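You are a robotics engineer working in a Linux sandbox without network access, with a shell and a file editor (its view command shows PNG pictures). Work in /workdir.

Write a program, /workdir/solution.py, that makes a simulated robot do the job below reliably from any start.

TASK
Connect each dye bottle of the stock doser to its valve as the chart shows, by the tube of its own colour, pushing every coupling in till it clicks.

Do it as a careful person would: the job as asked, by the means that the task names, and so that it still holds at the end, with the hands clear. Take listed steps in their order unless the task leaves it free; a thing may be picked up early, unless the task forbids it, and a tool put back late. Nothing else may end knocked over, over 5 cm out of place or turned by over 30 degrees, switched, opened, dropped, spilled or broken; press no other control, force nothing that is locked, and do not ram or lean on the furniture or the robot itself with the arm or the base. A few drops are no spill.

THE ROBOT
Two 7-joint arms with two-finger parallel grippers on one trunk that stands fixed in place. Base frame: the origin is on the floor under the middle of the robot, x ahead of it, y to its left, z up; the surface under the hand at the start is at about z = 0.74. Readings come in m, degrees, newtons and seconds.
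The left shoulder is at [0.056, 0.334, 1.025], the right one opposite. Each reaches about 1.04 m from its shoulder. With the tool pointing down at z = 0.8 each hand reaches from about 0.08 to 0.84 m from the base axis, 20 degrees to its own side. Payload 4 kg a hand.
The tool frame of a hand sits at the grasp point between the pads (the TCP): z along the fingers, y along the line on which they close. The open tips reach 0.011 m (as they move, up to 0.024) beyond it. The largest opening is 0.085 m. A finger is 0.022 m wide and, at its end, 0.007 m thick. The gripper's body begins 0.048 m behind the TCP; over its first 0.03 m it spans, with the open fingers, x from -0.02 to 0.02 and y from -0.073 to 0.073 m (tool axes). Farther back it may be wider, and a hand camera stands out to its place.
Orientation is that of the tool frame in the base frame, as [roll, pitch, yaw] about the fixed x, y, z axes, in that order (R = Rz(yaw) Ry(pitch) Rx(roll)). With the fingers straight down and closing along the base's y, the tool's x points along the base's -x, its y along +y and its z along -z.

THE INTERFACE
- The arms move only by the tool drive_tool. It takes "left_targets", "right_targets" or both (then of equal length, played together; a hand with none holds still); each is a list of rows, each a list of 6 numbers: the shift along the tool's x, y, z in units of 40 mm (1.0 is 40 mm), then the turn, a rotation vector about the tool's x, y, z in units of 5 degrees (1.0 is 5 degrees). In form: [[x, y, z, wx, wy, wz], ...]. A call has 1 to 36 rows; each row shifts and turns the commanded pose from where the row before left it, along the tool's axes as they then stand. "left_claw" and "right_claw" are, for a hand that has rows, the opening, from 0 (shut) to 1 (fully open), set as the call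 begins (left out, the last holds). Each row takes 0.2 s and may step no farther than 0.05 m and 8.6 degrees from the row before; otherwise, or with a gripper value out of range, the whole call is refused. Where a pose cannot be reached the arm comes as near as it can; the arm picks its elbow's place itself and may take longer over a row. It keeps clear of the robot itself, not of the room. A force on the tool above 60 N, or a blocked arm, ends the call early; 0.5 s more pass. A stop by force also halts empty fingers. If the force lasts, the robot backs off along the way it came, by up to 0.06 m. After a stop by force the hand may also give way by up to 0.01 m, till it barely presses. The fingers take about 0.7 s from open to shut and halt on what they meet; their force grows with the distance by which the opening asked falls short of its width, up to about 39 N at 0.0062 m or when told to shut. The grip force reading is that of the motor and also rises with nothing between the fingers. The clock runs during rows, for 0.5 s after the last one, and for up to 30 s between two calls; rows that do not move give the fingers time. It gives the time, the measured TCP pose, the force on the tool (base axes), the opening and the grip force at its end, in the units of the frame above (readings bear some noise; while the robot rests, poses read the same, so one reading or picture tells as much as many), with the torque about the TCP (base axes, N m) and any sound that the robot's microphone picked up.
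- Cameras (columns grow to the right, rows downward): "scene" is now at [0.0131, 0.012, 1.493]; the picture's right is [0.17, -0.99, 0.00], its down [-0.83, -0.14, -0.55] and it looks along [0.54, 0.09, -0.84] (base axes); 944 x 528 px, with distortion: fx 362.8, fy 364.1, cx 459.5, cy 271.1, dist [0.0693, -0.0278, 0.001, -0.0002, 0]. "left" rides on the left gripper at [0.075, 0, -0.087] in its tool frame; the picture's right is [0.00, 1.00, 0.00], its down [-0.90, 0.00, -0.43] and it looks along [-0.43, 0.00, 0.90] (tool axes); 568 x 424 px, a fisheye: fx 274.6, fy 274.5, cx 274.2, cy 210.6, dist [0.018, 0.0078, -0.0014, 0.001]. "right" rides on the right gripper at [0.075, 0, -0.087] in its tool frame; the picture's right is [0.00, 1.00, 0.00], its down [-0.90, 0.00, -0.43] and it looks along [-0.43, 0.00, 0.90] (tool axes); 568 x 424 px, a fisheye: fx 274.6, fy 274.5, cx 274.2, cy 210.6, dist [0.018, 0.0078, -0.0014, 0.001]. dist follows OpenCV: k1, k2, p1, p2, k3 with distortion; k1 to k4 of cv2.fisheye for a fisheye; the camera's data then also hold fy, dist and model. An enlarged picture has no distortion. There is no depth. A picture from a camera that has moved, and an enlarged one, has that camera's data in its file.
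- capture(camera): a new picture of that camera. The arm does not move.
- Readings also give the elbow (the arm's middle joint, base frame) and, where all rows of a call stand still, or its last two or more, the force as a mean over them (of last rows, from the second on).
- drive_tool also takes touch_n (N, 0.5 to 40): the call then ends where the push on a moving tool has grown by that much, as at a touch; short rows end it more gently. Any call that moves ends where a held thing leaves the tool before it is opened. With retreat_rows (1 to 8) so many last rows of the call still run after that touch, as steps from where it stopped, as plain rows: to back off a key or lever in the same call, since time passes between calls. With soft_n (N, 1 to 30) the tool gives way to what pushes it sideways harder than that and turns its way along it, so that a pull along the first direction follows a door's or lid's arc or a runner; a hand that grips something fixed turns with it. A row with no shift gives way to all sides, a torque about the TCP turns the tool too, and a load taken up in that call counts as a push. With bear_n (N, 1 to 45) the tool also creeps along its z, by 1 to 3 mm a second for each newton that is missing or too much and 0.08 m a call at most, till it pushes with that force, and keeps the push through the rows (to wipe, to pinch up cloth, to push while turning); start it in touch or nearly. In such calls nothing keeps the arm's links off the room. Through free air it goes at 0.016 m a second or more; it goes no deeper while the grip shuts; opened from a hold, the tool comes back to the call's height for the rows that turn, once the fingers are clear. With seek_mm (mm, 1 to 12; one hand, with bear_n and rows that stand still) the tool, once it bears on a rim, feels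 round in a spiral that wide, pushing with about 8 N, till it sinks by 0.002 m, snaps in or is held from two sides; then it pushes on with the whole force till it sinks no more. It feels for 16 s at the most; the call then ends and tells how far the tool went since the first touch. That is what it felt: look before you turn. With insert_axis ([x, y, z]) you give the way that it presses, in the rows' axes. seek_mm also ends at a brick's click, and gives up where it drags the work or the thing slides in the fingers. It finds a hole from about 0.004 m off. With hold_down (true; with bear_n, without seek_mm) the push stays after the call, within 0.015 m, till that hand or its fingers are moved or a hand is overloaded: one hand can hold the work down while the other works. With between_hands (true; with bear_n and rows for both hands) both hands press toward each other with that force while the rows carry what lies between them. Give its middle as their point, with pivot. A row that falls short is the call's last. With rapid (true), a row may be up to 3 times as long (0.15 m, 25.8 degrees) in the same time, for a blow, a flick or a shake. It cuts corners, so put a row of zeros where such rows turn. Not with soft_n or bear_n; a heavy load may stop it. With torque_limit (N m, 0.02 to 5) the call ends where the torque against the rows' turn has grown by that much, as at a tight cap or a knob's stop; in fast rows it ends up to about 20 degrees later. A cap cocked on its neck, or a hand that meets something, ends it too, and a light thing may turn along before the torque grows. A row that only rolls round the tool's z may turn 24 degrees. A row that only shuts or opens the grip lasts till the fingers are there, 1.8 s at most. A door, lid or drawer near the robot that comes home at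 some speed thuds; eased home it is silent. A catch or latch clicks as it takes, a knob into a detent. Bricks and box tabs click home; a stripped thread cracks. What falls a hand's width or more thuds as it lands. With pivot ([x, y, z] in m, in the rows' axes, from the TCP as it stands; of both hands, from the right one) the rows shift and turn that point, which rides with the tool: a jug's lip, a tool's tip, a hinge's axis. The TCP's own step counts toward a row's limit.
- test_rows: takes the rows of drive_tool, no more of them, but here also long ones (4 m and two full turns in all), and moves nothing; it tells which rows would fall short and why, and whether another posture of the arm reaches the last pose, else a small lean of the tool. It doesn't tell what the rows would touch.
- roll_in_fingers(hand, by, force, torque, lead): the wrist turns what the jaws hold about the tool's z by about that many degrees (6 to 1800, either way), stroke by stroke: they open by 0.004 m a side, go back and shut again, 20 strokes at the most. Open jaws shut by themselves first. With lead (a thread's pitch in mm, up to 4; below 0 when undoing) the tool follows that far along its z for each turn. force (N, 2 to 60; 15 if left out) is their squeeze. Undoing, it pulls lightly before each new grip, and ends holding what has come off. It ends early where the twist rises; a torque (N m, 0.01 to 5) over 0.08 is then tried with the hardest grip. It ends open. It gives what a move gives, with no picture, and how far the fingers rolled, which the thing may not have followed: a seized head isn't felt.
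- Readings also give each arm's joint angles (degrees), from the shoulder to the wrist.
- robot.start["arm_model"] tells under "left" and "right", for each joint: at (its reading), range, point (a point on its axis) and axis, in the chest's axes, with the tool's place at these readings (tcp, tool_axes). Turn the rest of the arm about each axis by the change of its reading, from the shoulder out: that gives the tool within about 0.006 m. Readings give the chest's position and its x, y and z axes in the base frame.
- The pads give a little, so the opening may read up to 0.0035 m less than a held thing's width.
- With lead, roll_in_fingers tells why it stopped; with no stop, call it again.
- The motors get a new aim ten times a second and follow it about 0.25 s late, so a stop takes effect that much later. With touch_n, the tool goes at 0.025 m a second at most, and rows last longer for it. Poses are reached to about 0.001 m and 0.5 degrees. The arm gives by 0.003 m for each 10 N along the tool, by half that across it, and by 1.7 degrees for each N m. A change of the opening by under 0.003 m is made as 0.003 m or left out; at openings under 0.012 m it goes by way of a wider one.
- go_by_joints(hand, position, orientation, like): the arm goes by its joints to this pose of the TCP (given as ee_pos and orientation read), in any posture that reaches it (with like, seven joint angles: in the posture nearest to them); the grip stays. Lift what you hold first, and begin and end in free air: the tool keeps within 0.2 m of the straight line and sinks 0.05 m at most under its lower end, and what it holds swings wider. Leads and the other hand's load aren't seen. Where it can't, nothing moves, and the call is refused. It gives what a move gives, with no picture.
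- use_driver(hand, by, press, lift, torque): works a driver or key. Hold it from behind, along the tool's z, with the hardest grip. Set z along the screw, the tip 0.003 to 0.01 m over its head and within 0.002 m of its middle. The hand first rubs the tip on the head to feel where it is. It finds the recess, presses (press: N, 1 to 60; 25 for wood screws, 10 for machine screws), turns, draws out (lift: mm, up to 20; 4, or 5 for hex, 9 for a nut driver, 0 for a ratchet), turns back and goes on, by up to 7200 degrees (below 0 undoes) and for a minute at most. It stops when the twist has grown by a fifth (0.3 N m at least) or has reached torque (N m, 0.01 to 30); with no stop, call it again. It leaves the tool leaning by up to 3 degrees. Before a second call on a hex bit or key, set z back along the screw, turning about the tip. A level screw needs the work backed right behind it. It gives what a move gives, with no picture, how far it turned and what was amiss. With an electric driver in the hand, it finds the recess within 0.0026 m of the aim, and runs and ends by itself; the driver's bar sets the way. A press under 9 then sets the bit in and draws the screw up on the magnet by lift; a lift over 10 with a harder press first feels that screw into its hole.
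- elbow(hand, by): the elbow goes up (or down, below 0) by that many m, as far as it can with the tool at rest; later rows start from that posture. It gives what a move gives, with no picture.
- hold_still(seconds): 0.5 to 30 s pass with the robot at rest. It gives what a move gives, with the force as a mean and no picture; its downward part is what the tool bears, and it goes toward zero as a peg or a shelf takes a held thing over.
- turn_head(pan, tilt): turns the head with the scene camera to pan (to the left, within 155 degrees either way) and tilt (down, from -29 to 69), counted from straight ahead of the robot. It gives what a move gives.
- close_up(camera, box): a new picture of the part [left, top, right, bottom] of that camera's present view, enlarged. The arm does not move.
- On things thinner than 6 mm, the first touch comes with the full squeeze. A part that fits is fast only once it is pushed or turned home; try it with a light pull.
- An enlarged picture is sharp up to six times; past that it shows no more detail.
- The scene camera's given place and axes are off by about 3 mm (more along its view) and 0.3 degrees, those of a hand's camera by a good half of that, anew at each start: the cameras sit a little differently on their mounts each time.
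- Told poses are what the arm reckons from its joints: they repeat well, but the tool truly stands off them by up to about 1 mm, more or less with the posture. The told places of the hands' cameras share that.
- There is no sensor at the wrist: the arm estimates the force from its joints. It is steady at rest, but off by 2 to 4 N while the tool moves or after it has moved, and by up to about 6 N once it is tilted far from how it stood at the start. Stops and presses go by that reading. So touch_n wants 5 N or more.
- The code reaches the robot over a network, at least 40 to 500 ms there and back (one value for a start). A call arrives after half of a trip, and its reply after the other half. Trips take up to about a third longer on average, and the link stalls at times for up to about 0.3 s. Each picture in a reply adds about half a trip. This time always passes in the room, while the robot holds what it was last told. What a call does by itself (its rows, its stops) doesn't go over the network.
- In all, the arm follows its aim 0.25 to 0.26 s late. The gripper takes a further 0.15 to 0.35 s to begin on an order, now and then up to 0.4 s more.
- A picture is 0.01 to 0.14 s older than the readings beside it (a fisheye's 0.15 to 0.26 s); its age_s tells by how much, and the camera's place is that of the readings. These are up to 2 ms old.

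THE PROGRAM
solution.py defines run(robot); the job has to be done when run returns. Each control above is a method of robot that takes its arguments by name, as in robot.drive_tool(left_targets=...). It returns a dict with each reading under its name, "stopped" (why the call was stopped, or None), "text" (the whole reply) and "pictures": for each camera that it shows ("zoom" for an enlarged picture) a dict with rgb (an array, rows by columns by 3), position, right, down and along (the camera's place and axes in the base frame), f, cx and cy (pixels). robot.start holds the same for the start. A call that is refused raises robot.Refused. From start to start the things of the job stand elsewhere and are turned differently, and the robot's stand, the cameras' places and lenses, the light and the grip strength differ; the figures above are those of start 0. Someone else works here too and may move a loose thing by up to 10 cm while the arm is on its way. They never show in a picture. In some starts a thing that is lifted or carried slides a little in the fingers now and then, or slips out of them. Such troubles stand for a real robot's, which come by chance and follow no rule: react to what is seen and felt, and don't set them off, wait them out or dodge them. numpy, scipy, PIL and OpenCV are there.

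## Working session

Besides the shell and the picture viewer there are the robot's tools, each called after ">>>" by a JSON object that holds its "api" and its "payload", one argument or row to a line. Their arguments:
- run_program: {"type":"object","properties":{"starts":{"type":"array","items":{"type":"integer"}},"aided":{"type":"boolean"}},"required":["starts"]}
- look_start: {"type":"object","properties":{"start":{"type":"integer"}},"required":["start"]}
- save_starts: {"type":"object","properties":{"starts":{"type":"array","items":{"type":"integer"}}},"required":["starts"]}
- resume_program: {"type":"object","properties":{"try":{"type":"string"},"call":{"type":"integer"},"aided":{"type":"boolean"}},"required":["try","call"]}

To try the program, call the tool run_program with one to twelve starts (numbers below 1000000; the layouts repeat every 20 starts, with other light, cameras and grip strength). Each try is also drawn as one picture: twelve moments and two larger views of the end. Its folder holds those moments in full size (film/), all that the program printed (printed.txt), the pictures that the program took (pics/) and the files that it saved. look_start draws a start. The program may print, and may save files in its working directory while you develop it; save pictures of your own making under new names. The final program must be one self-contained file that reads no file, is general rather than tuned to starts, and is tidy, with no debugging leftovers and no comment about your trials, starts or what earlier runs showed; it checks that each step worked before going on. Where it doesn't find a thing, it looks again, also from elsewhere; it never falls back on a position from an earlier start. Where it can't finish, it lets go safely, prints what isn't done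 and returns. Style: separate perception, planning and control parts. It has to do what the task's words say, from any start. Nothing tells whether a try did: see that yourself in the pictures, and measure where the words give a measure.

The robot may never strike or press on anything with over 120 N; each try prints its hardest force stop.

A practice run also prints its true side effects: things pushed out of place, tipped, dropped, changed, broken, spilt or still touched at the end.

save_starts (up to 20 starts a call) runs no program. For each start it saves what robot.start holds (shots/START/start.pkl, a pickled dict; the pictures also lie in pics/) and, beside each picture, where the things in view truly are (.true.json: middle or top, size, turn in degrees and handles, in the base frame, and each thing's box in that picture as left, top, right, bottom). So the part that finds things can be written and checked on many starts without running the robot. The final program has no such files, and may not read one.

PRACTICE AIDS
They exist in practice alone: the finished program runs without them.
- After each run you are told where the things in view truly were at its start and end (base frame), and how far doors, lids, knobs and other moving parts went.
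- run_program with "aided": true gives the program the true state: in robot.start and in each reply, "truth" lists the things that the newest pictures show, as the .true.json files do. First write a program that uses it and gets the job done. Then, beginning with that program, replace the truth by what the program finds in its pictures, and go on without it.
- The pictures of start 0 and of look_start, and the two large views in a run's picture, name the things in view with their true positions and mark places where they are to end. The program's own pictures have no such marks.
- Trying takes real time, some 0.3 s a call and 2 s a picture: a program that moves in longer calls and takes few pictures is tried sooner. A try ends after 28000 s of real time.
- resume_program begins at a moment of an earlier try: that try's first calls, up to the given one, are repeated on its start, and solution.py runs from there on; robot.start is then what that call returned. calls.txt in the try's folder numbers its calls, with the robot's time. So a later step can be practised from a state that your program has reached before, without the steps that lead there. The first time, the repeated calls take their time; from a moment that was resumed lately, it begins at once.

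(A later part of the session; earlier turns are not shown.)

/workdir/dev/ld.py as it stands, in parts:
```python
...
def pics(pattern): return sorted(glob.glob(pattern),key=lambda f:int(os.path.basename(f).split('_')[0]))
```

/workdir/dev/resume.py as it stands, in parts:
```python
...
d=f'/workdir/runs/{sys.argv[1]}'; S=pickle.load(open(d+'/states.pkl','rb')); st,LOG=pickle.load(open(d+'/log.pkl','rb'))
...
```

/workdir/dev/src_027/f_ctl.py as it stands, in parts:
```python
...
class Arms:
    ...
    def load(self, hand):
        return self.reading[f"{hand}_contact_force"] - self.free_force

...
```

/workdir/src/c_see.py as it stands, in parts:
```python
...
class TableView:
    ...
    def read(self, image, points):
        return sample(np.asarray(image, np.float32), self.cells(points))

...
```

>>> {"api": "run_program", "payload": {
  "starts": [100,101,102,103,104,105,106,107,108,109,110,111]
}}

```text
start 100: the program ran to its end; ended at 687 s after 346 calls; force stops 0; side effects: none; picture: runs/028_start100/film.png
truly, at the start (base frame, m): red dosing tube middle [0.332, 0.046, 0.743]; red coupling middle [0.301, 0.202, 0.748], turned 80.0 degrees; red coupling middle [0.335, 0.205, 0.748], turned 77.0 degrees; yellow dosing tube middle [0.409, 0.043, 0.744]; yellow coupling middle [0.414, -0.119, 0.748], turned 45.0 degrees; yellow coupling middle [0.365, -0.109, 0.748], turned -22.0 degrees; blue dosing tube middle [0.418, 0.063, 0.746]; blue coupling middle [0.382, 0.219, 0.748], turned -25.0 degrees; blue coupling middle [0.44, 0.222, 0.748], turned -29.0 degrees; black dosing tube middle [0.483, 0.082, 0.743]; black coupling middle [0.485, -0.078, 0.748], turned -17.0 degrees; black coupling middle [0.451, -0.072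, 0.748], turned -136.0 degrees; stock doser middle [0.666, -0.004, 0.812], turned -96.0 degrees
truly, at the end (base frame, m): red dosing tube middle [0.488, 0.026, 0.761]; red coupling middle [0.627, 0.212, 0.773], turned -100.0 degrees; red coupling middle [0.585, -0.157, 0.773], turned 131.0 degrees; yellow dosing tube middle [0.498, 0.023, 0.77]; yellow coupling middle [0.596, -0.061, 0.773], turned -73.0 degrees; yellow coupling middle [0.621, 0.16, 0.773], turned 81.0 degrees; blue dosing tube middle [0.493, -0.028, 0.773]; blue coupling middle [0.58, -0.204, 0.773], turned 81.0 degrees; blue coupling middle [0.615, 0.109, 0.773], turned 84.0 degrees; black dosing tube middle [0.469, -0.012, 0.761]; black coupling middle [0.591, -0.109, 0.773], turned -68.0 degrees; black coupling middle [0.609, 0.057, 0.773], turned 78.0 degrees
All four tubes are connected.

start 101: the program ran to its end; ended at 827 s after 401 calls; force stops 0; side effects: none; picture: runs/028_start101/film.png
truly, at the start (base frame, m): red dosing tube middle [0.294, 0.117, 0.746]; red coupling middle [0.265, 0.274, 0.748], turned -128.0 degrees; red coupling middle [0.3, 0.276, 0.748], turned -134.0 degrees; yellow dosing tube middle [0.281, 0.122, 0.743]; yellow coupling middle [0.371, 0.009, 0.748], turned 13.0 degrees; yellow coupling middle [0.327, -0.043, 0.748], turned -141.0 degrees; blue dosing tube middle [0.528, 0.113, 0.743]; blue coupling middle [0.467, 0.259, 0.748], turned -175.0 degrees; blue coupling middle [0.5, 0.269, 0.748], turned -173.0 degrees; black dosing tube middle [0.411, 0.093, 0.743]; black coupling middle [0.413, -0.066, 0.748], turned -43.0 degrees; black coupling middle [0.38, -0.063, 0.748], turned 176.0 degrees; stock doser middle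 [0.62, 0.011, 0.812], turned -84.0 degrees
truly, at the end (base frame, m): red dosing tube middle [0.441, 0.02, 0.759]; red coupling middle [0.535, 0.212, 0.773], turned -90.0 degrees; red coupling middle [0.575, -0.156, 0.773], turned -160.0 degrees; yellow dosing tube middle [0.468, -0.007, 0.76]; yellow coupling middle [0.565, -0.061, 0.773], turned 82.0 degrees; yellow coupling middle [0.541, 0.16, 0.773], turned -78.0 degrees; blue dosing tube middle [0.494, -0.014, 0.76]; blue coupling middle [0.546, 0.109, 0.773], turned -87.0 degrees; blue coupling middle [0.581, -0.204, 0.773], turned 95.0 degrees; black dosing tube middle [0.447, -0.02, 0.752]; black coupling middle [0.57, -0.108, 0.773], turned 62.0 degrees; black coupling middle [0.552, 0.057, 0.773], turned 94.0 degrees
All four tubes are connected.

start 102: the program ran to its end; ended at 714 s after 389 calls; force stops 0; side effects: none; picture: runs/028_start102/film.png
truly, at the start (base frame, m): red dosing tube middle [0.324, -0.084, 0.745]; red coupling middle [0.325, 0.072, 0.748], turned -72.0 degrees; red coupling middle [0.346, 0.073, 0.748], turned 146.0 degrees; yellow dosing tube middle [0.299, -0.106, 0.744]; yellow coupling middle [0.401, -0.227, 0.748], turned 42.0 degrees; yellow coupling middle [0.353, -0.259, 0.748], turned 44.0 degrees; blue dosing tube middle [0.421, -0.089, 0.744]; blue coupling middle [0.407, 0.072, 0.748], turned -84.0 degrees; blue coupling middle [0.445, 0.064, 0.748], turned 171.0 degrees; black dosing tube middle [0.42, -0.102, 0.746]; black coupling middle [0.497, -0.239, 0.748], turned -170.0 degrees; black coupling middle [0.453, -0.26, 0.748], turned -176.0 degrees; stock doser middle [0.643, -0.193, 0.812], turned -77.0 degrees
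truly, at the end (base frame, m): red dosing tube middle [0.469, -0.206, 0.774]; red coupling middle [0.617, -0.364, 0.773], turned 101.0 degrees; red coupling middle [0.537, -0.002, 0.773], turned 103.0 degrees; yellow dosing tube middle [0.47, -0.211, 0.766]; yellow coupling middle [0.596, -0.27, 0.773], turned 99.0 degrees; yellow coupling middle [0.549, -0.053, 0.773], turned 101.0 degrees; blue dosing tube middle [0.481, -0.265, 0.771]; blue coupling middle [0.627, -0.41, 0.773], turned 103.0 degrees; blue coupling middle [0.56, -0.103, 0.773], turned 102.0 degrees; black dosing tube middle [0.445, -0.277, 0.755]; black coupling middle [0.571, -0.154, 0.773], turned -76.0 degrees; black coupling middle [0.607, -0.317, 0.773], turned -70.0 degrees; stock doser middle [0.644, -0.193, 0.812], turned -78.0 degrees
All four tubes are connected.

start 103: the program ran to its end; ended at 905 s after 446 calls; force stops 0; side effects: none; picture: runs/028_start103/film.png
truly, at the start (base frame, m): red dosing tube middle [0.433, 0.063, 0.743]; red coupling middle [0.416, 0.221, 0.748], turned 67.0 degrees; red coupling middle [0.45, 0.221, 0.748], turned 60.0 degrees; yellow dosing tube middle [0.525, 0.064, 0.745]; yellow coupling middle [0.5, -0.09, 0.748], turned 163.0 degrees; yellow coupling middle [0.47, -0.088, 0.748], turned 130.0 degrees; blue dosing tube middle [0.513, 0.072, 0.745]; blue coupling middle [0.493, 0.226, 0.748], turned 2.0 degrees; blue coupling middle [0.512, 0.231, 0.748], turned -7.0 degrees; black dosing tube middle [0.562, 0.085, 0.744]; black coupling middle [0.585, -0.072, 0.748], turned -107.0 degrees; black coupling middle [0.554, -0.074, 0.748], turned 126.0 degrees
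truly, at the end (base frame, m): red dosing tube middle [0.573, -0.016, 0.772]; red coupling middle [0.709, 0.159, 0.773], turned -98.0 degrees; red coupling middle [0.678, -0.21, 0.773], turned -95.0 degrees; yellow dosing tube middle [0.579, 0.01, 0.765]; yellow coupling middle [0.686, -0.115, 0.773], turned 84.0 degrees; yellow coupling middle [0.705, 0.107, 0.773], turned 85.0 degrees; blue dosing tube middle [0.602, -0.1, 0.757]; blue coupling middle [0.674, -0.259, 0.773], turned -95.0 degrees; blue coupling middle [0.7, 0.055, 0.773], turned -100.0 degrees; black dosing tube middle [0.586, -0.022, 0.759]; black coupling middle [0.696, 0.004, 0.773], turned 83.0 degrees; black coupling middle [0.682, -0.163, 0.773], turned 82.0 degrees
All four tubes are connected.

start 104: the program ran to its end; ended at 1506 s after 692 calls; force stops 0; side effects: none; picture: runs/028_start104/film.png
truly, at the start (base frame, m): red dosing tube middle [0.315, 0.026, 0.743]; red coupling middle [0.302, 0.184, 0.748], turned 75.0 degrees; red coupling middle [0.326, 0.183, 0.748], turned 133.0 degrees; yellow dosing tube middle [0.366, 0.054, 0.743]; yellow coupling middle [0.394, -0.102, 0.748], turned -19.0 degrees; yellow coupling middle [0.36, -0.104, 0.748], turned -105.0 degrees; blue dosing tube middle [0.442, 0.069, 0.75]; blue coupling middle [0.416, 0.224, 0.748], turned -168.0 degrees; blue coupling middle [0.468, 0.225, 0.749], turned 175.0 degrees; black dosing tube middle [0.436, 0.068, 0.744]; black coupling middle [0.488, -0.085, 0.749], turned -35.0 degrees; black coupling middle [0.446, -0.088, 0.748], turned 176.0 degrees; stock doser middle [0.651, -0.047, 0.812], turned -75.0 degrees
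truly, at the end (base frame, m): red dosing tube middle [0.481, -0.067, 0.761]; red coupling middle [0.537, 0.14, 0.773], turned -75.0 degrees; red coupling middle [0.631, -0.219, 0.773], turned 105.0 degrees; yellow dosing tube middle [0.469, -0.044, 0.766]; yellow coupling middle [0.55, 0.089, 0.773], turned 105.0 degrees; yellow coupling middle [0.607, -0.126, 0.773], turned -76.0 degrees; blue dosing tube middle [0.514, -0.138, 0.766]; blue coupling middle [0.563, 0.039, 0.773], turned 105.0 degrees; blue coupling middle [0.644, -0.265, 0.773], turned 104.0 degrees; black dosing tube middle [0.487, -0.048, 0.771]; black coupling middle [0.576, -0.011, 0.773], turned -3.0 degrees; black coupling middle [0.612, -0.174, 0.773], turned -71.0 degrees
All four tubes are connected.

start 105: the program ran to its end; ended at 803 s after 404 calls; force stops 0; side effects: none; picture: runs/028_start105/film.png
truly, at the start (base frame, m): red dosing tube middle [0.272, 0.039, 0.743]; red coupling middle [0.249, 0.196, 0.748], turned 79.0 degrees; red coupling middle [0.283, 0.198, 0.748], turned 73.0 degrees; yellow dosing tube middle [0.346, 0.097, 0.743]; yellow coupling middle [0.355, -0.061, 0.748], turned 109.0 degrees; yellow coupling middle [0.321, -0.06, 0.748], turned -100.0 degrees; blue dosing tube middle [0.373, 0.113, 0.743]; blue coupling middle [0.356, 0.271, 0.748], turned -122.0 degrees; blue coupling middle [0.39, 0.271, 0.748], turned 65.0 degrees; black dosing tube middle [0.404, 0.105, 0.743]; black coupling middle [0.427, -0.052, 0.748], turned -56.0 degrees; black coupling middle [0.393, -0.053, 0.748], turned 26.0 degrees; stock doser middle [0.564, 0.069, 0.812], turned -92.0 degrees
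truly, at the end (base frame, m): red dosing tube middle [0.382, 0.099, 0.761]; red coupling middle [0.509, 0.282, 0.773], turned -95.0 degrees; red coupling middle [0.494, -0.089, 0.773], turned -91.0 degrees; yellow dosing tube middle [0.398, 0.09, 0.759]; yellow coupling middle [0.499, 0.007, 0.773], turned 56.0 degrees; yellow coupling middle [0.507, 0.229, 0.773], turned -78.0 degrees; blue dosing tube middle [0.399, 0.024, 0.759]; blue coupling middle [0.493, -0.137, 0.773], turned 92.0 degrees; blue coupling middle [0.505, 0.178, 0.773], turned 88.0 degrees; black dosing tube middle [0.367, 0.055, 0.754]; black coupling middle [0.495, -0.041, 0.773], turned 81.0 degrees; black coupling middle [0.502, 0.126, 0.773], turned 87.0 degrees
All four tubes are connected.

start 106: the program ran to its end; ended at 638 s after 351 calls; force stops 0; side effects: none; picture: runs/028_start106/film.png
truly, at the start (base frame, m): red dosing tube middle [0.32, -0.035, 0.745]; red coupling middle [0.303, 0.129, 0.748], turned -162.0 degrees; red coupling middle [0.353, 0.115, 0.748], turned 180.0 degrees; yellow dosing tube middle [0.314, -0.049, 0.745]; yellow coupling middle [0.389, -0.189, 0.748], turned 100.0 degrees; yellow coupling middle [0.35, -0.204, 0.748], turned 134.0 degrees; blue dosing tube middle [0.423, -0.037, 0.743]; blue coupling middle [0.406, 0.121, 0.748], turned 128.0 degrees; blue coupling middle [0.44, 0.121, 0.748], turned 64.0 degrees; black dosing tube middle [0.47, -0.031, 0.743]; black coupling middle [0.494, -0.188, 0.748], turned -48.0 degrees; black coupling middle [0.46, -0.189, 0.748], turned -120.0 degrees; stock doser middle [0.654, -0.104, 0.812], turned -90.0 degrees
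truly, at the end (base frame, m): red dosing tube middle [0.471, -0.079, 0.761]; red coupling middle [0.592, 0.106, 0.773], turned -110.0 degrees; red coupling middle [0.59, -0.265, 0.773], turned 89.0 degrees; yellow dosing tube middle [0.516, -0.01, 0.759]; yellow coupling middle [0.591, -0.169, 0.773], turned 88.0 degrees; yellow coupling middle [0.593, 0.054, 0.773], turned 89.0 degrees; blue dosing tube middle [0.492, -0.184, 0.765]; blue coupling middle [0.589, -0.313, 0.773], turned 91.0 degrees; blue coupling middle [0.591, 0.002, 0.773], turned 82.0 degrees; black dosing tube middle [0.457, -0.123, 0.755]; black coupling middle [0.59, -0.217, 0.773], turned 74.0 degrees; black coupling middle [0.592, -0.05, 0.773], turned -37.0 degrees
All four tubes are connected.

start 107: the program ran to its end; ended at 851 s after 434 calls; force stops 0; side effects: none; picture: runs/028_start107/film.png
truly, at the start (base frame, m): red dosing tube middle [0.251, -0.048, 0.745]; red coupling middle [0.253, 0.11, 0.748], turned 10.0 degrees; red coupling middle [0.277, 0.108, 0.748], turned -39.0 degrees; yellow dosing tube middle [0.341, -0.062, 0.745]; yellow coupling middle [0.351, -0.22, 0.748], turned 62.0 degrees; yellow coupling middle [0.319, -0.219, 0.748], turned 61.0 degrees; blue dosing tube middle [0.373, -0.036, 0.744]; blue coupling middle [0.357, 0.121, 0.748], turned -127.0 degrees; blue coupling middle [0.39, 0.122, 0.748], turned 111.0 degrees; black dosing tube middle [0.328, -0.088, 0.748]; black coupling middle [0.436, -0.206, 0.748], turned 44.0 degrees; black coupling middle [0.406, -0.224, 0.748], turned 37.0 degrees; stock doser middle [0.578, -0.123, 0.812], turned -96.0 degrees; tube chart middle [0.855, -0.211, 0.873], turned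 -94.0 degrees
truly, at the end (base frame, m): red dosing tube middle [0.416, -0.094, 0.792]; red coupling middle [0.539, 0.093, 0.773], turned -95.0 degrees; red coupling middle [0.498, -0.276, 0.773], turned -97.0 degrees; yellow dosing tube middle [0.41, -0.086, 0.76]; yellow coupling middle [0.509, -0.18, 0.773], turned 79.0 degrees; yellow coupling middle [0.533, 0.041, 0.773], turned -95.0 degrees; blue dosing tube middle [0.417, -0.146, 0.762]; blue coupling middle [0.493, -0.323, 0.773], turned 88.0 degrees; blue coupling middle [0.528, -0.01, 0.773], turned 81.0 degrees; black dosing tube middle [0.401, -0.134, 0.769]; black coupling middle [0.503, -0.228, 0.773], turned 83.0 degrees; black coupling middle [0.522, -0.062, 0.773], turned 84.0 degrees
All four tubes are connected.

start 108: the program ran to its end; ended at 1976 s after 798 calls; force stops 0; side effects: none; picture: runs/028_start108/film.png
truly, at the start (base frame, m): red dosing tube middle [0.334, 0.069, 0.745]; red coupling middle [0.324, 0.227, 0.748], turned 179.0 degrees; red coupling middle [0.351, 0.226, 0.748], turned 177.0 degrees; yellow dosing tube middle [0.288, 0.04, 0.742]; yellow coupling middle [0.378, -0.089, 0.748], turned 34.0 degrees; yellow coupling middle [0.345, -0.111, 0.748], turned 26.0 degrees; blue dosing tube middle [0.423, 0.063, 0.743]; blue coupling middle [0.406, 0.221, 0.748], turned 128.0 degrees; blue coupling middle [0.44, 0.221, 0.748], turned 64.0 degrees; black dosing tube middle [0.487, 0.05, 0.743]; black coupling middle [0.477, -0.109, 0.748], turned -61.0 degrees; black coupling middle [0.443, -0.103, 0.748], turned -132.0 degrees; stock doser middle [0.658, -0.056, 0.812], turned -75.0 degrees
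truly, at the end (base frame, m): red dosing tube middle [0.505, -0.075, 0.773]; red coupling middle [0.545, 0.131, 0.773], turned 106.0 degrees; red coupling middle [0.64, -0.227, 0.773], turned 104.0 degrees; yellow dosing tube middle [0.503, -0.068, 0.761]; yellow coupling middle [0.559, 0.081, 0.773], turned -75.0 degrees; yellow coupling middle [0.616, -0.134, 0.773], turned 100.0 degrees; blue dosing tube middle [0.509, -0.135, 0.764]; blue coupling middle [0.653, -0.273, 0.773], turned 104.0 degrees; blue coupling middle [0.571, 0.031, 0.773], turned 106.0 degrees; black dosing tube middle [0.474, -0.15, 0.769]; black coupling middle [0.585, -0.019, 0.773], turned 55.0 degrees; black coupling middle [0.628, -0.181, 0.773], turned 39.0 degrees
All four tubes are connected.

start 109: the program ran to its end; ended at 796 s after 418 calls; force stops 0; side effects: none; picture: runs/028_start109/film.png
truly, at the start (base frame, m): red dosing tube middle [0.376, -0.032, 0.745]; red coupling middle [0.302, 0.115, 0.748], turned 27.0 degrees; red coupling middle [0.348, 0.12, 0.748], turned 5.0 degrees; yellow dosing tube middle [0.403, -0.061, 0.746]; yellow coupling middle [0.379, -0.218, 0.748], turned 136.0 degrees; yellow coupling middle [0.334, -0.204, 0.748], turned 134.0 degrees; blue dosing tube middle [0.429, -0.045, 0.746]; blue coupling middle [0.417, 0.114, 0.748], turned -123.0 degrees; blue coupling middle [0.443, 0.111, 0.748], turned -172.0 degrees; black dosing tube middle [0.446, -0.032, 0.744]; black coupling middle [0.49, -0.185, 0.748], turned -83.0 degrees; black coupling middle [0.454, -0.191, 0.748], turned 134.0 degrees; stock doser middle [0.65, -0.103, 0.812], turned -82.0 degrees
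truly, at the end (base frame, m): red dosing tube middle [0.515, -0.091, 0.781]; red coupling middle [0.61, -0.271, 0.773], turned -83.0 degrees; red coupling middle [0.558, 0.096, 0.773], turned -81.0 degrees; yellow dosing tube middle [0.501, -0.098, 0.77]; yellow coupling middle [0.596, -0.176, 0.773], turned 101.0 degrees; yellow coupling middle [0.564, 0.045, 0.773], turned 97.0 degrees; blue dosing tube middle [0.51, -0.158, 0.772]; blue coupling middle [0.616, -0.318, 0.773], turned 99.0 degrees; blue coupling middle [0.572, -0.007, 0.773], turned 98.0 degrees; black dosing tube middle [0.471, -0.131, 0.762]; black coupling middle [0.603, -0.223, 0.773], turned 91.0 degrees; black coupling middle [0.58, -0.058, 0.773], turned -22.0 degrees
All four tubes are connected.

start 110: the program ran to its end; ended at 2081 s after 830 calls; force stops 0; side effects: none; picture: runs/028_start110/film.png
truly, at the start (base frame, m): red dosing tube middle [0.276, -0.033, 0.743]; red coupling middle [0.258, 0.123, 0.748], turned -2.0 degrees; red coupling middle [0.276, 0.125, 0.748], turned 9.0 degrees; yellow dosing tube middle [0.263, -0.046, 0.743]; yellow coupling middle [0.306, -0.199, 0.748], turned -9.0 degrees; yellow coupling middle [0.272, -0.205, 0.748], turned -93.0 degrees; blue dosing tube middle [0.404, -0.036, 0.75]; blue coupling middle [0.373, 0.118, 0.748], turned -164.0 degrees; blue coupling middle [0.413, 0.121, 0.75], turned -177.0 degrees; black dosing tube middle [0.362, -0.043, 0.745]; black coupling middle [0.489, -0.142, 0.748], turned 154.0 degrees; black coupling middle [0.433, -0.188, 0.748], turned 174.0 degrees; stock doser middle [0.62, -0.121, 0.812], turned -98.0 degrees; tube chart middle [0.852, -0.093, 0.873],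 turned -91.0 degrees
truly, at the end (base frame, m): red dosing tube middle [0.39, -0.17, 0.765]; red coupling middle [0.477, -0.04, 0.748], turned -26.0 degrees; red coupling middle [0.536, -0.272, 0.773], turned -98.0 degrees; yellow dosing tube middle [0.448, -0.076, 0.758]; yellow coupling middle [0.549, -0.177, 0.773], turned 17.0 degrees; yellow coupling middle [0.579, 0.043, 0.773], turned 76.0 degrees; blue dosing tube middle [0.462, -0.15, 0.763]; blue coupling middle [0.53, -0.32, 0.773], turned 82.0 degrees; blue coupling middle [0.572, -0.008, 0.773], turned 84.0 degrees; black dosing tube middle [0.418, -0.122, 0.751]; black coupling middle [0.543, -0.225, 0.773], turned -15.0 degrees; black coupling middle [0.565, -0.06, 0.773], turned 79.0 degrees
Not done: the red tube at its bottle.

start 111: the program ran to its end; ended at 824 s after 361 calls; force stops 0; side effects: none; picture: runs/028_start111/film.png
truly, at the start (base frame, m): red dosing tube middle [0.272, 0.079, 0.743]; red coupling middle [0.253, 0.242, 0.749], turned 86.0 degrees; red coupling middle [0.286, 0.229, 0.748], turned -177.0 degrees; yellow dosing tube middle [0.304, 0.084, 0.745]; yellow coupling middle [0.357, -0.066, 0.749], turned -64.0 degrees; yellow coupling middle [0.334, -0.07, 0.748], turned 111.0 degrees; blue dosing tube middle [0.373, 0.113, 0.743]; blue coupling middle [0.356, 0.271, 0.748], turned 128.0 degrees; blue coupling middle [0.39, 0.271, 0.748], turned 64.0 degrees; black dosing tube middle [0.418, 0.131, 0.743]; black coupling middle [0.435, -0.027, 0.748], turned -33.0 degrees; black coupling middle [0.401, -0.027, 0.748], turned -137.0 degrees; stock doser middle [0.622, 0.025, 0.812], turned -92.0 degrees
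truly, at the end (base frame, m): red dosing tube middle [0.44, 0.051, 0.758]; red coupling middle [0.568, 0.237, 0.773], turned 94.0 degrees; red coupling middle [0.553, -0.134, 0.773], turned 88.0 degrees; yellow dosing tube middle [0.461, 0.031, 0.762]; yellow coupling middle [0.557, -0.038, 0.773], turned -78.0 degrees; yellow coupling middle [0.565, 0.185, 0.773], turned 85.0 degrees; blue dosing tube middle [0.46, -0.016, 0.758]; blue coupling middle [0.552, -0.182, 0.773], turned 87.0 degrees; blue coupling middle [0.562, 0.133, 0.773], turned 77.0 degrees; black dosing tube middle [0.424, 0.01, 0.753]; black coupling middle [0.555, -0.086, 0.773], turned -86.0 degrees; black coupling middle [0.561, 0.081, 0.773], turned 80.0 degrees
All four tubes are connected.
```

```bash
cd /workdir; ls runs/028_start104 runs/028_start104/film; ls runs/028_start104/pics | wc -l; head -20 runs/028_start104/calls.txt; cat runs/028_start104/printed.txt; ls dev
```

```text
runs/028_start104:
calls.txt
film
film.png
pics
printed.txt
solution.py

runs/028_start104/film:
00_0s.png
01_35s.png
02_77s.png
03_135s.png
04_202s.png
05_319s.png
06_534s.png
07_756s.png
08_967s.png
09_1157s.png
10_1351s.png
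11_1506s.png
248
1 9.7 s go_by_joints
2 13.3 s go_by_joints
3 14.7 s turn_head
4 15.8 s hold_still
5 15.9 s capture
6 16.5 s close_up
7 20.9 s drive_tool
8 22.5 s drive_tool
9 23.7 s hold_still
10 23.9 s close_up
11 27.8 s drive_tool
12 30.5 s drive_tool
13 31.7 s hold_still
14 31.8 s close_up
15 35.4 s drive_tool
16 35.6 s close_up
17 37.4 s test_rows
18 40.4 s drive_tool
19 41.5 s drive_tool
20 42.6 s hold_still
All four tubes are connected.
base.py
brief.py
build.sh
calls.py
debug_tail.py
ld.py
lib_all.py
lk.py
looks.py
meas.py
montage.py
notes.py
provoke.py
resume.py
sheet.py
slips.py
src_020
src_021
src_025
src_027
sv.py
t_all.py
t_bias.py
t_black.py
t_cal.py
t_close.py
t_coup.py
t_cross.py
t_depth.py
t_doser.py
t_drift.py
t_enter.py
t_enter2.py
t_feat.py
t_glare.py
t_gr.py
t_grasp.py
t_h6.py
t_h7.py
t_h8.py
t_h9.py
t_herr.py
t_hold.py
t_hold2.py
t_hold3.py
t_hold4.py
t_hold5.py
t_jam.py
t_lay.py
t_occ.py
t_plan.py
t_push.py
t_reach.py
t_rows.py
t_scene.py
t_sink.py
t_steps.py
t_sun.py
t_sun2.py
t_surv.py
t_tab.py
t_tr.py
tile.py
tri.py
```

View /workdir/runs/028_start104/film.png

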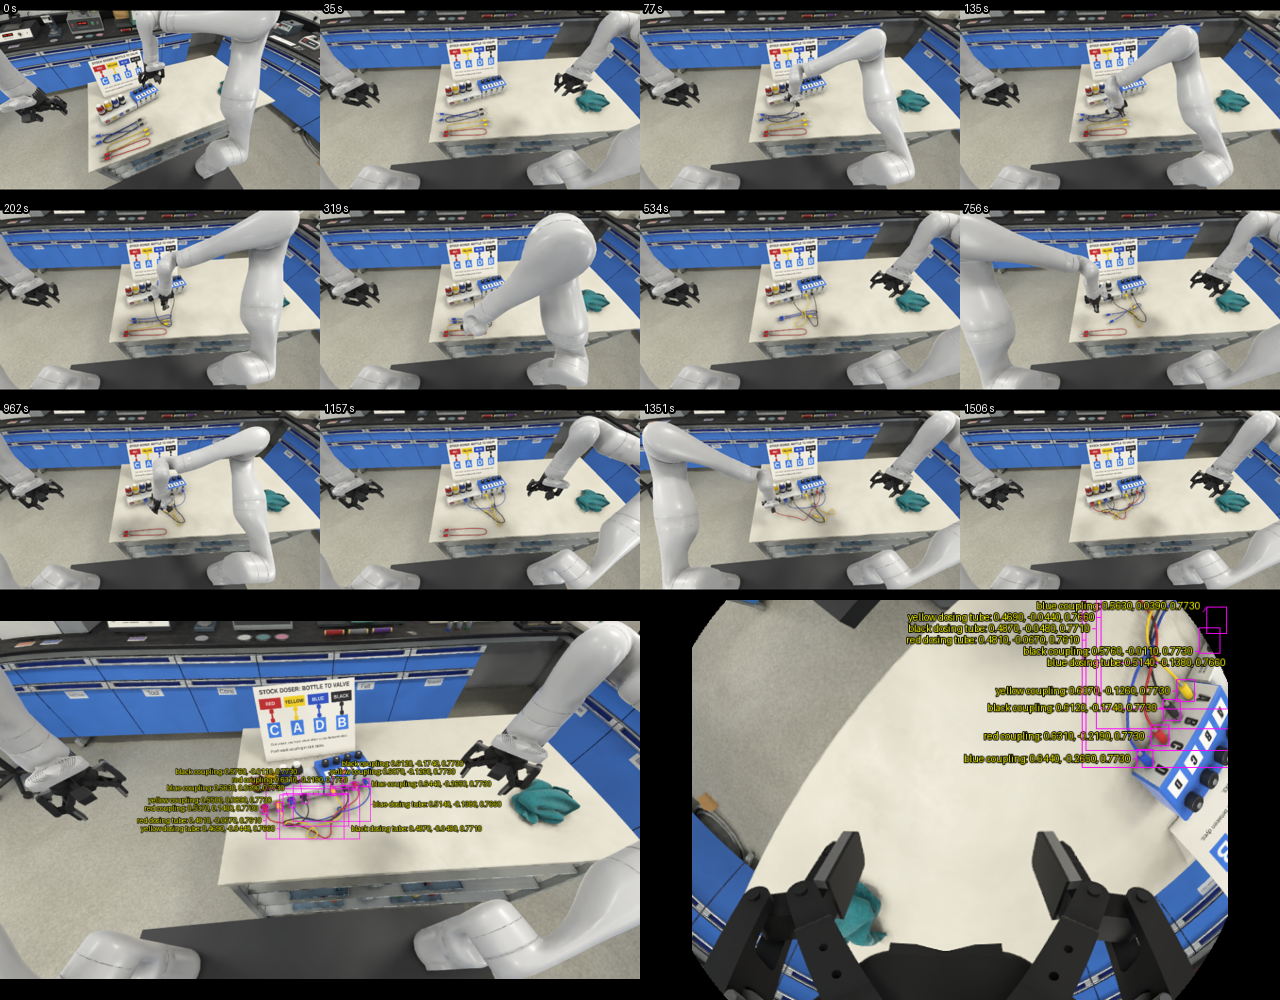

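View /workdir/runs/028_start110/film.png

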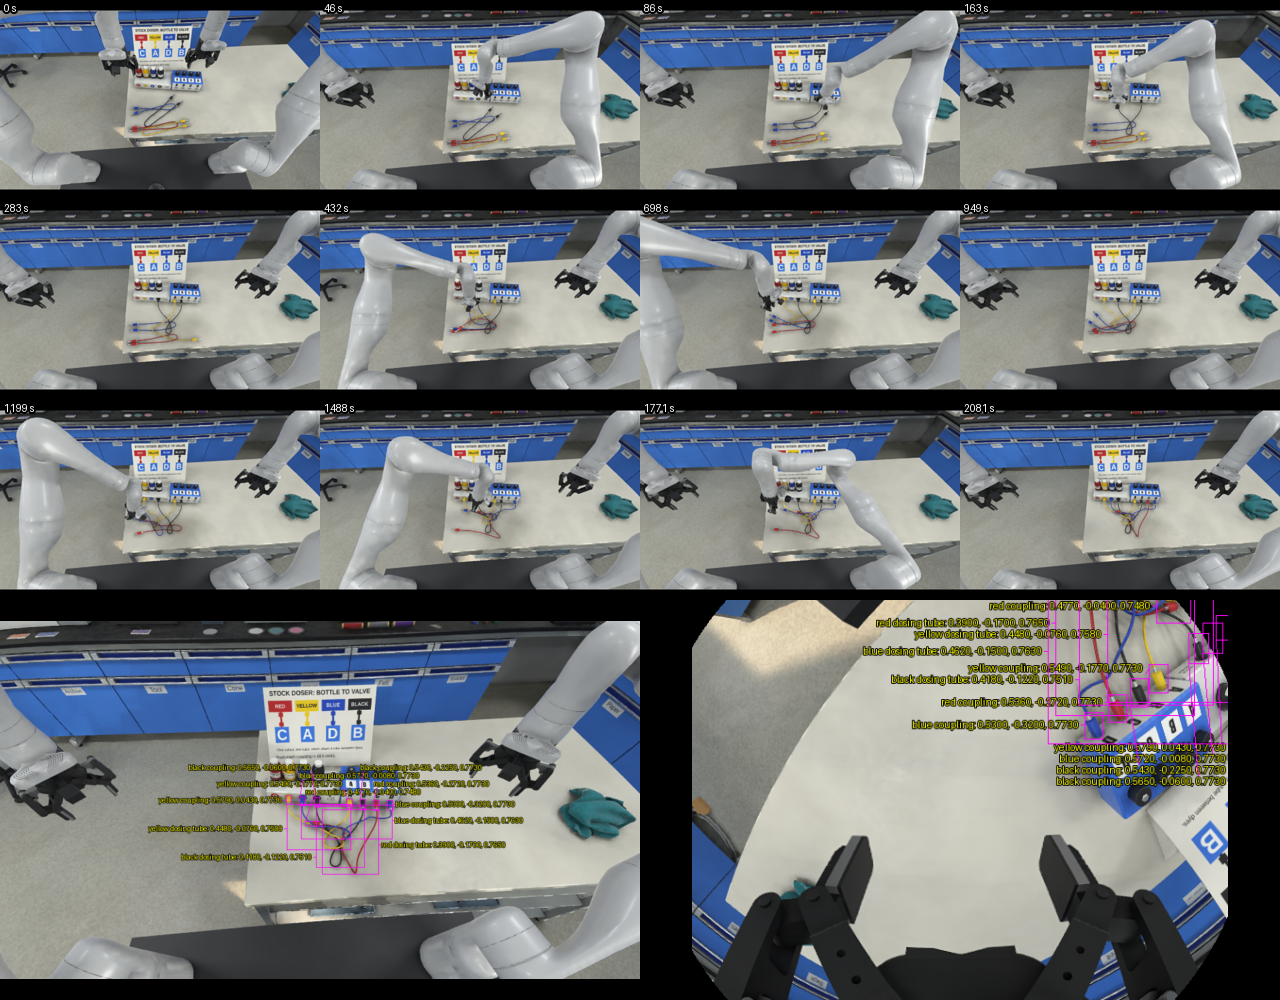

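```bash
cd /workdir; cat > dev/seat.py <<'E'
import sys,re,numpy as np
S={'red':(.21,-.1615),'yellow':(.158,-.0655),'blue':(.106,-.2095),'black':(.054,-.1135)}
txt=sys.stdin.read()
for line in txt.strip().split('\n'):
    name,rest=line.split(':',1)
    P=[(c,np.array([float(x),float(y),float(z)])) for c,x,y,z in re.findall(r'(red|yellow|blue|black) coupling middle \[([-\d.]+), ([-\d.]+), ([-\d.]+)\]',rest)]
    pts=[];sl=[]
    for c in S:
        q=sorted([p for k,p in P if k==c],key=lambda p:-p[1]); pts+=q; sl+=list(S[c])
    pts=np.array(pts);sl=np.array(sl);ok=np.abs(pts[:,2]-.773)<.002
    for _ in range(2):
        A=np.c_[sl,np.ones(8)];co=np.linalg.lstsq(A[ok],pts[ok,:2],rcond=None)[0];left=co[0]/np.linalg.norm(co[0]);out=np.array([-left[1],left[0]])
        r=pts[:,:2]-A@co;o=r@out;o-=np.median(o[ok]);ok&=np.abs(o)<.003
    print(name,'scale %.3f'%np.linalg.norm(co[0]),'out',np.round(o*1e3).astype(int),'side',np.round(r@left*1e3).astype(int),'OK' if ok.all() else 'FAIL')
E
python dev/seat.py <<'E'
100: red coupling middle [0.627, 0.212, 0.773], red coupling middle [0.585, -0.157, 0.773], yellow coupling middle [0.596, -0.061, 0.773], yellow coupling middle [0.621, 0.16, 0.773], blue coupling middle [0.58, -0.204, 0.773], blue coupling middle [0.615, 0.109, 0.773], black coupling middle [0.591, -0.109, 0.773], black coupling middle [0.609, 0.057, 0.773]
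101: red coupling middle [0.535, 0.212, 0.773], red coupling middle [0.575, -0.156, 0.773], yellow coupling middle [0.565, -0.061, 0.773], yellow coupling middle [0.541, 0.16, 0.773], blue coupling middle [0.546, 0.109, 0.773], blue coupling middle [0.581, -0.204, 0.773], black coupling middle [0.57, -0.108, 0.773], black coupling middle [0.552, 0.057, 0.773]
102: red coupling middle [0.617, -0.364, 0.773], red coupling middle [0.537, -0.002, 0.773], yellow coupling middle [0.596, -0.27, 0.773], yellow coupling middle [0.549, -0.053, 0.773], blue coupling middle [0.627, -0.41, 0.773], blue coupling middle [0.56, -0.103, 0.773], black coupling middle [0.571, -0.154, 0.773], black coupling middle [0.607, -0.317, 0.773]
103: red coupling middle [0.709, 0.159, 0.773], red coupling middle [0.678, -0.21, 0.773], yellow coupling middle [0.686, -0.115, 0.773], yellow coupling middle [0.705, 0.107, 0.773], blue coupling middle [0.674, -0.259, 0.773], blue coupling middle [0.7, 0.055, 0.773], black coupling middle [0.696, 0.004, 0.773], black coupling middle [0.682, -0.163, 0.773]
104: red coupling middle [0.537, 0.14, 0.773], red coupling middle [0.631, -0.219, 0.773], yellow coupling middle [0.55, 0.089, 0.773], yellow coupling middle [0.607, -0.126, 0.773], blue coupling middle [0.563, 0.039, 0.773], blue coupling middle [0.644, -0.265, 0.773], black coupling middle [0.576, -0.011, 0.773], black coupling middle [0.612, -0.174, 0.773]
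105: red coupling middle [0.509, 0.282, 0.773], red coupling middle [0.494, -0.089, 0.773], yellow coupling middle [0.499, 0.007, 0.773], yellow coupling middle [0.507, 0.229, 0.773], blue coupling middle [0.493, -0.137, 0.773], blue coupling middle [0.505, 0.178, 0.773], black coupling middle [0.495, -0.041, 0.773], black coupling middle [0.502, 0.126, 0.773]
106: red coupling middle [0.592, 0.106, 0.773], red coupling middle [0.59, -0.265, 0.773], yellow coupling middle [0.591, -0.169, 0.773], yellow coupling middle [0.593, 0.054, 0.773], blue coupling middle [0.589, -0.313, 0.773], blue coupling middle [0.591, 0.002, 0.773], black coupling middle [0.59, -0.217, 0.773], black coupling middle [0.592, -0.05, 0.773]
107: red coupling middle [0.539, 0.093, 0.773], red coupling middle [0.498, -0.276, 0.773], yellow coupling middle [0.509, -0.18, 0.773], yellow coupling middle [0.533, 0.041, 0.773], blue coupling middle [0.493, -0.323, 0.773], blue coupling middle [0.528, -0.01, 0.773], black coupling middle [0.503, -0.228, 0.773], black coupling middle [0.522, -0.062, 0.773]
108: red coupling middle [0.545, 0.131, 0.773], red coupling middle [0.64, -0.227, 0.773], yellow coupling middle [0.559, 0.081, 0.773], yellow coupling middle [0.616, -0.134, 0.773], blue coupling middle [0.653, -0.273, 0.773], blue coupling middle [0.571, 0.031, 0.773], black coupling middle [0.585, -0.019, 0.773], black coupling middle [0.628, -0.181, 0.773]
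109: red coupling middle [0.61, -0.271, 0.773], red coupling middle [0.558, 0.096, 0.773], yellow coupling middle [0.596, -0.176, 0.773], yellow coupling middle [0.564, 0.045, 0.773], blue coupling middle [0.616, -0.318, 0.773], blue coupling middle [0.572, -0.007, 0.773], black coupling middle [0.603, -0.223, 0.773], black coupling middle [0.58, -0.058, 0.773]
111: red coupling middle [0.568, 0.237, 0.773], red coupling middle [0.553, -0.134, 0.773], yellow coupling middle [0.557, -0.038, 0.773], yellow coupling middle [0.565, 0.185, 0.773], blue coupling middle [0.552, -0.182, 0.773], blue coupling middle [0.562, 0.133, 0.773], black coupling middle [0.555, -0.086, 0.773], black coupling middle [0.561, 0.081, 0.773]
E
ls runs/028_start104/pics | head -30; cat dev/sv.py; cat dev/resume.py; cat dev/base.py
```

```text
100 scale 0.998 out [0 0 0 0 0 0 0 0] side [0 0 0 0 0 0 0 0] OK
101 scale 0.996 out [0 0 0 0 0 0 0 0] side [0 0 0 0 0 0 0 1] OK
102 scale 0.996 out [1 0 0 0 0 0 0 0] side [0 0 0 0 0 0 0 0] OK
103 scale 0.998 out [0 0 0 0 0 0 0 0] side [ 0  1  0  0  0 -1  0  0] OK
104 scale 0.998 out [0 0 0 0 0 0 0 7] side [0 0 0 0 0 0 0 0] FAIL
105 scale 0.998 out [ 0  0  0 -1  0 -1  1  1] side [ 0  0 -1  0  0  0  0  0] OK
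106 scale 0.998 out [ 1  0 -1  0  1  0 -1  0] side [0 0 0 0 0 0 0 0] OK
107 scale 0.998 out [0 0 0 0 0 0 0 0] side [0 0 0 0 0 0 0 0] OK
108 scale 0.997 out [ 0  0 -1  0  1  0  0  0] side [0 0 0 0 0 0 0 0] OK
109 scale 0.997 out [ 0  0  1  0  0  0 -1  0] side [0 0 0 0 0 0 0 0] OK
111 scale 0.999 out [-1  0  0  0  1 -1  0  0] side [0 0 0 0 0 0 0 0] OK
000_left.json
000_left.png
000_right.json
000_right.png
000_scene.json
000_scene.png
007_scene.json
007_scene.png
008_zoom.json
008_zoom.png
013_zoom.json
013_zoom.png
018_zoom.json
018_zoom.png
021_zoom.json
021_zoom.png
027_right.json
027_right.png
030_right.json
030_right.png
034_right.json
034_right.png
044_zoom.json
044_zoom.png
072_zoom.json
072_zoom.png
078_right.json
078_right.png
081_right.json
081_right.png
# usage: sv.py COLS WIDTH RUN:call,call ... ; the last survey picture before each call (after it, with a trailing +)
import sys; from ld import *
cols,w=map(int,sys.argv[1:3]); ims=[]
for a in sys.argv[3:]:
    run,idx=a.split(':'); d=f'/workdir/runs/{run.replace(".","_start")}'
    LOG=[x for x in pickle.load(open(d+'/log.pkl','rb'))[1] if isinstance(x[2],dict)]
    files=[f for f in pics(d+'/pics/*zoom*.png') if json.load(open(f[:-4]+'.json'))['position'][2]>1.3]
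    calls=[i for i,x in enumerate(LOG) if x[0]=='close_up' and x[1]['camera']=='scene']
    for n in idx.split(','):
        k=max(j for j,i in enumerate(calls) if i<int(n)); im=cv2.imread(files[k]); im=im[:int(im.shape[0]*.9),:int(im.shape[1]*.86)]
        h=int(w*.6); s=min(w/im.shape[1],h/im.shape[0]); im=cv2.resize(im,None,fx=s,fy=s,interpolation=cv2.INTER_AREA); c=np.zeros((h,w,3),np.uint8); c[:im.shape[0],:im.shape[1]]=im[:h,:w]
        cv2.putText(c,f'{run}:{n}',(4,h-8),0,.55,(255,0,255),2); ims.append(c)
ims+=[ims[0]*0]*(-len(ims)%cols); cv2.imwrite('/workdir/view/t.png',np.vstack([np.hstack(ims[i:i+cols]) for i in range(0,len(ims),cols)]))
# usage: resume.py RUN N ; appends to solution.py the job's state at the start of the do() that began after call N
import sys,pickle,base64
d=f'/workdir/runs/{sys.argv[1]}'; S=pickle.load(open(d+'/states.pkl','rb')); st,LOG=pickle.load(open(d+'/log.pkl','rb'))
n=int(sys.argv[2]); assert n in S, sorted(S)
blob=base64.b64encode(pickle.dumps((S[n],{k:st[k] for k in ('arm_model','chest position','chest axes')}))).decode()
open('/workdir/solution.py','a').write(f'''
import base64 as _b
_S, _ST = _pk.loads(_b.b64decode("{blob}"))
_init = Reach.__init__
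Reach.__init__ = lambda s, start, hand: _init(s, _ST, hand)
def _resume(self):
    _P.n = {n}; _P.start.update(_ST)
    self.doser = Doser(*_S['doser']); self.links = _S['links']; self.plugged = _S['plugged']; self.unseated = _S.get('unseated', {{}}); self.table = Table(_S['table'].reshape(-1, 2).min(0), _S['table'].reshape(-1, 2).max(0))
    self.eyes.offsets = _S['offsets']; self.setbacks = _S['setbacks']; self.failed_grasps = _S['failed']
    self.arms.rest(); self.arms.headings = {{h: parking(h).heading for h in SIDES}}
    self.eyes.overview = self.eyes.look('scene')
    self.survey()
    for _ in range(int({sys.argv[3] if len(sys.argv)>3 else 26})):
        if not self.missing() or not self.work():
            return
        self.survey()
Job.run = _resume
''')
print('resume at call',n)
import numpy as np, cv2, pickle, time
from scipy.spatial.transform import Rotation as Rot, Slerp

def pose(r, hand):
    return np.array(r[hand+'_ee_pos'],float), Rot.from_euler('xyz', r[hand+'_orientation'], degrees=True).as_matrix()

def rows_between(p0,R0,p1,R1,step=0.04,turn=7.0):
    rv=Rot.from_matrix(R0.T@R1).as_rotvec()
    n=max(1,int(np.ceil(max(np.linalg.norm(p1-p0)/step, np.degrees(np.linalg.norm(rv))/turn))))
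    rows=[]
    for i in range(n):
        R=R0@Rot.from_rotvec(rv*i/n).as_matrix()
        rows.append(list(R.T@(p1-p0)/n/0.04)+list(np.degrees(rv/n)/5))
    return [[float(v) for v in r] for r in rows]

def toolR(yaw,lean=0.0):
    """fingers down, camera side (tool x) toward -heading; lean>0 tips the fingers toward heading"""
    base=np.array([[-1,0,0],[0,1,0],[0,0,-1.]])
    return Rot.from_euler('z',yaw,degrees=True).as_matrix()@Rot.from_euler('y',-lean,degrees=True).as_matrix()@base

class Bot:
    def __init__(s,robot):
        s.r=robot; s.last=robot.start; s.n=0
    def pose(s,h): return pose(s.last,h)
    def move(s,h,p,R=None,claw=None,step=0.04,turn=7.0,**kw):
        p0,R0=s.pose(h)
        if R is None: R=R0
        rows=rows_between(p0,R0,np.array(p,float),R,step,turn)
        for i in range(0,len(rows),36):
            a={h+'_targets':rows[i:i+36]}
            if claw is not None: a[h+'_claw']=claw
            s.last=s.r.drive_tool(**a,**kw)
            if s.last['stopped']: print('stopped',s.last['stopped']); break
        return s.last
    def grip(s,h,claw,n=1):
        s.last=s.r.drive_tool(**{h+'_targets':[[0]*6]*n,h+'_claw':claw})
        return s.last
    def save(s,name,o):
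        pickle.dump(o,open(name+'.pkl','wb'))
def project(c,P):
    P=np.atleast_2d(np.array(P,float))-c['position']
    q=np.stack([P@c['right'],P@c['down'],P@c['along']],1)
    K=np.array([[c['f'],0,c['cx']],[0,c.get('fy',c['f']),c['cy']],[0,0,1]])
    d=np.array(c.get('dist',[0]*5),float)
    if c.get('model')=='fisheye':
        return cv2.fisheye.projectPoints(q[None],np.zeros(3),np.zeros(3),K,d)[0][0]
    return cv2.projectPoints(q,np.zeros(3),np.zeros(3),K,d)[0][:,0]
def zoom_at(robot,cam,P,half):
    u,v=project(cam,P)[0]
    return [max(0,int(u-half)),max(0,int(v-half)),min(568,int(u+half)),min(424,int(v+half))]
CAMI=dict(f=274.6,fy=274.5,cx=274.2,cy=210.6,dist=[0.018,0.0078,-0.0014,0.001],model='fisheye')
def handcam(p,R):
    c=dict(CAMI); c['position']=p+R@[0.075,0,-0.087]; c['right']=R@[0,1,0]; c['down']=R@[-0.903,0,-0.43]; c['along']=R@[-0.43,0,0.903]; return c
def brief(r,h,tag=''):
    ex=[l for l in r['text'].split('\n') if not l.startswith(('left','right','chest','head','time'))]
    print(tag,r['time_s'],r[h+'_ee_pos'],r[h+'_orientation'],'F',r[h+'_contact_force'],'M',r[h+'_moment'],'w',r[h+'_width'],r[h+'_grip_force'],r['stopped'],ex)
```

```bash
cd /workdir; cat dev/ld.py; cat > dev/sv2.py <<'E'
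# usage: sv2.py RUN COLS WIDTH FROM TO ; all survey pictures of a run without logs
import sys; from ld import *
run=sys.argv[1]; cols,w,a,b=map(int,sys.argv[2:6]); ims=[]
d=f'/workdir/runs/{run.replace(".","_start")}'
files=[f for f in pics(d+'/pics/*zoom*.png') if json.load(open(f[:-4]+'.json'))['position'][2]>1.3]
print(len(files),[f.split('/')[-1].split('_')[0] for f in files])
for k,f in list(enumerate(files))[a:b]:
    im=cv2.imread(f); im=im[:int(im.shape[0]*.9),:int(im.shape[1]*.86)]
    h=int(w*.6); s=min(w/im.shape[1],h/im.shape[0]); im=cv2.resize(im,None,fx=s,fy=s,interpolation=cv2.INTER_AREA); c=np.zeros((h,w,3),np.uint8); c[:im.shape[0],:im.shape[1]]=im[:h,:w]
    cv2.putText(c,f'{k}:{f.split("/")[-1].split("_")[0]}',(4,h-8),0,.55,(255,0,255),2); ims.append(c)
ims+=[ims[0]*0]*(-len(ims)%cols); cv2.imwrite(sys.argv[6] if len(sys.argv)>6 else '/workdir/view/t.png',np.vstack([np.hstack(ims[i:i+cols]) for i in range(0,len(ims),cols)]))
E
cd dev; python sv2.py 028.104 4 480 1 40 /workdir/view/a.png; python sv2.py 028.110 5 400 1 40 /workdir/view/b.png;  python sv2.py 028.108 5 400 1 40 /workdir/view/c.png
```

```text
import glob, pickle, time, numpy as np, cv2, json, os
def lib(upto='z'):
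    src=''.join(open(f).read() for f in sorted(glob.glob('/workdir/src/*.py')))
    open('/workdir/dev/lib_all.py','w').write(src)
    import importlib, lib_all; return importlib.reload(lib_all)
def survey(s): return pickle.load(open(f'/workdir/runs/010_start{s}/survey.pkl','rb'))
def truth(s): return json.load(open(f'/workdir/shots/{s}/pics/000_scene.true.json'))['things']
def loadpic(f):
    c={k:(np.array(v) if isinstance(v,list) else v) for k,v in json.load(open(f[:-4]+'.json')).items()}
    c['rgb']=cv2.imread(f)[:,:,::-1].copy(); return c
def pics(pattern): return sorted(glob.glob(pattern),key=lambda f:int(os.path.basename(f).split('_')[0]))
31 ['008', '021', '072', '122', '139', '156', '173', '199', '224', '268', '285', '316', '335', '351', '375', '417', '420', '421', '422', '468', '484', '500', '516', '531', '547', '573', '596', '640', '685', '704', '747']
32 ['007', '019', '073', '123', '167', '217', '249', '270', '305', '329', '354', '387', '411', '435', '459', '491', '521', '545', '588', '617', '649', '673', '698', '713', '734', '750', '765', '805', '821', '861', '876', '892']
28 ['007', '019', '073', '122', '192', '235', '251', '267', '283', '327', '369', '413', '443', '463', '483', '503', '523', '551', '575', '607', '631', '667', '691', '735', '755', '786', '814', '858']
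```

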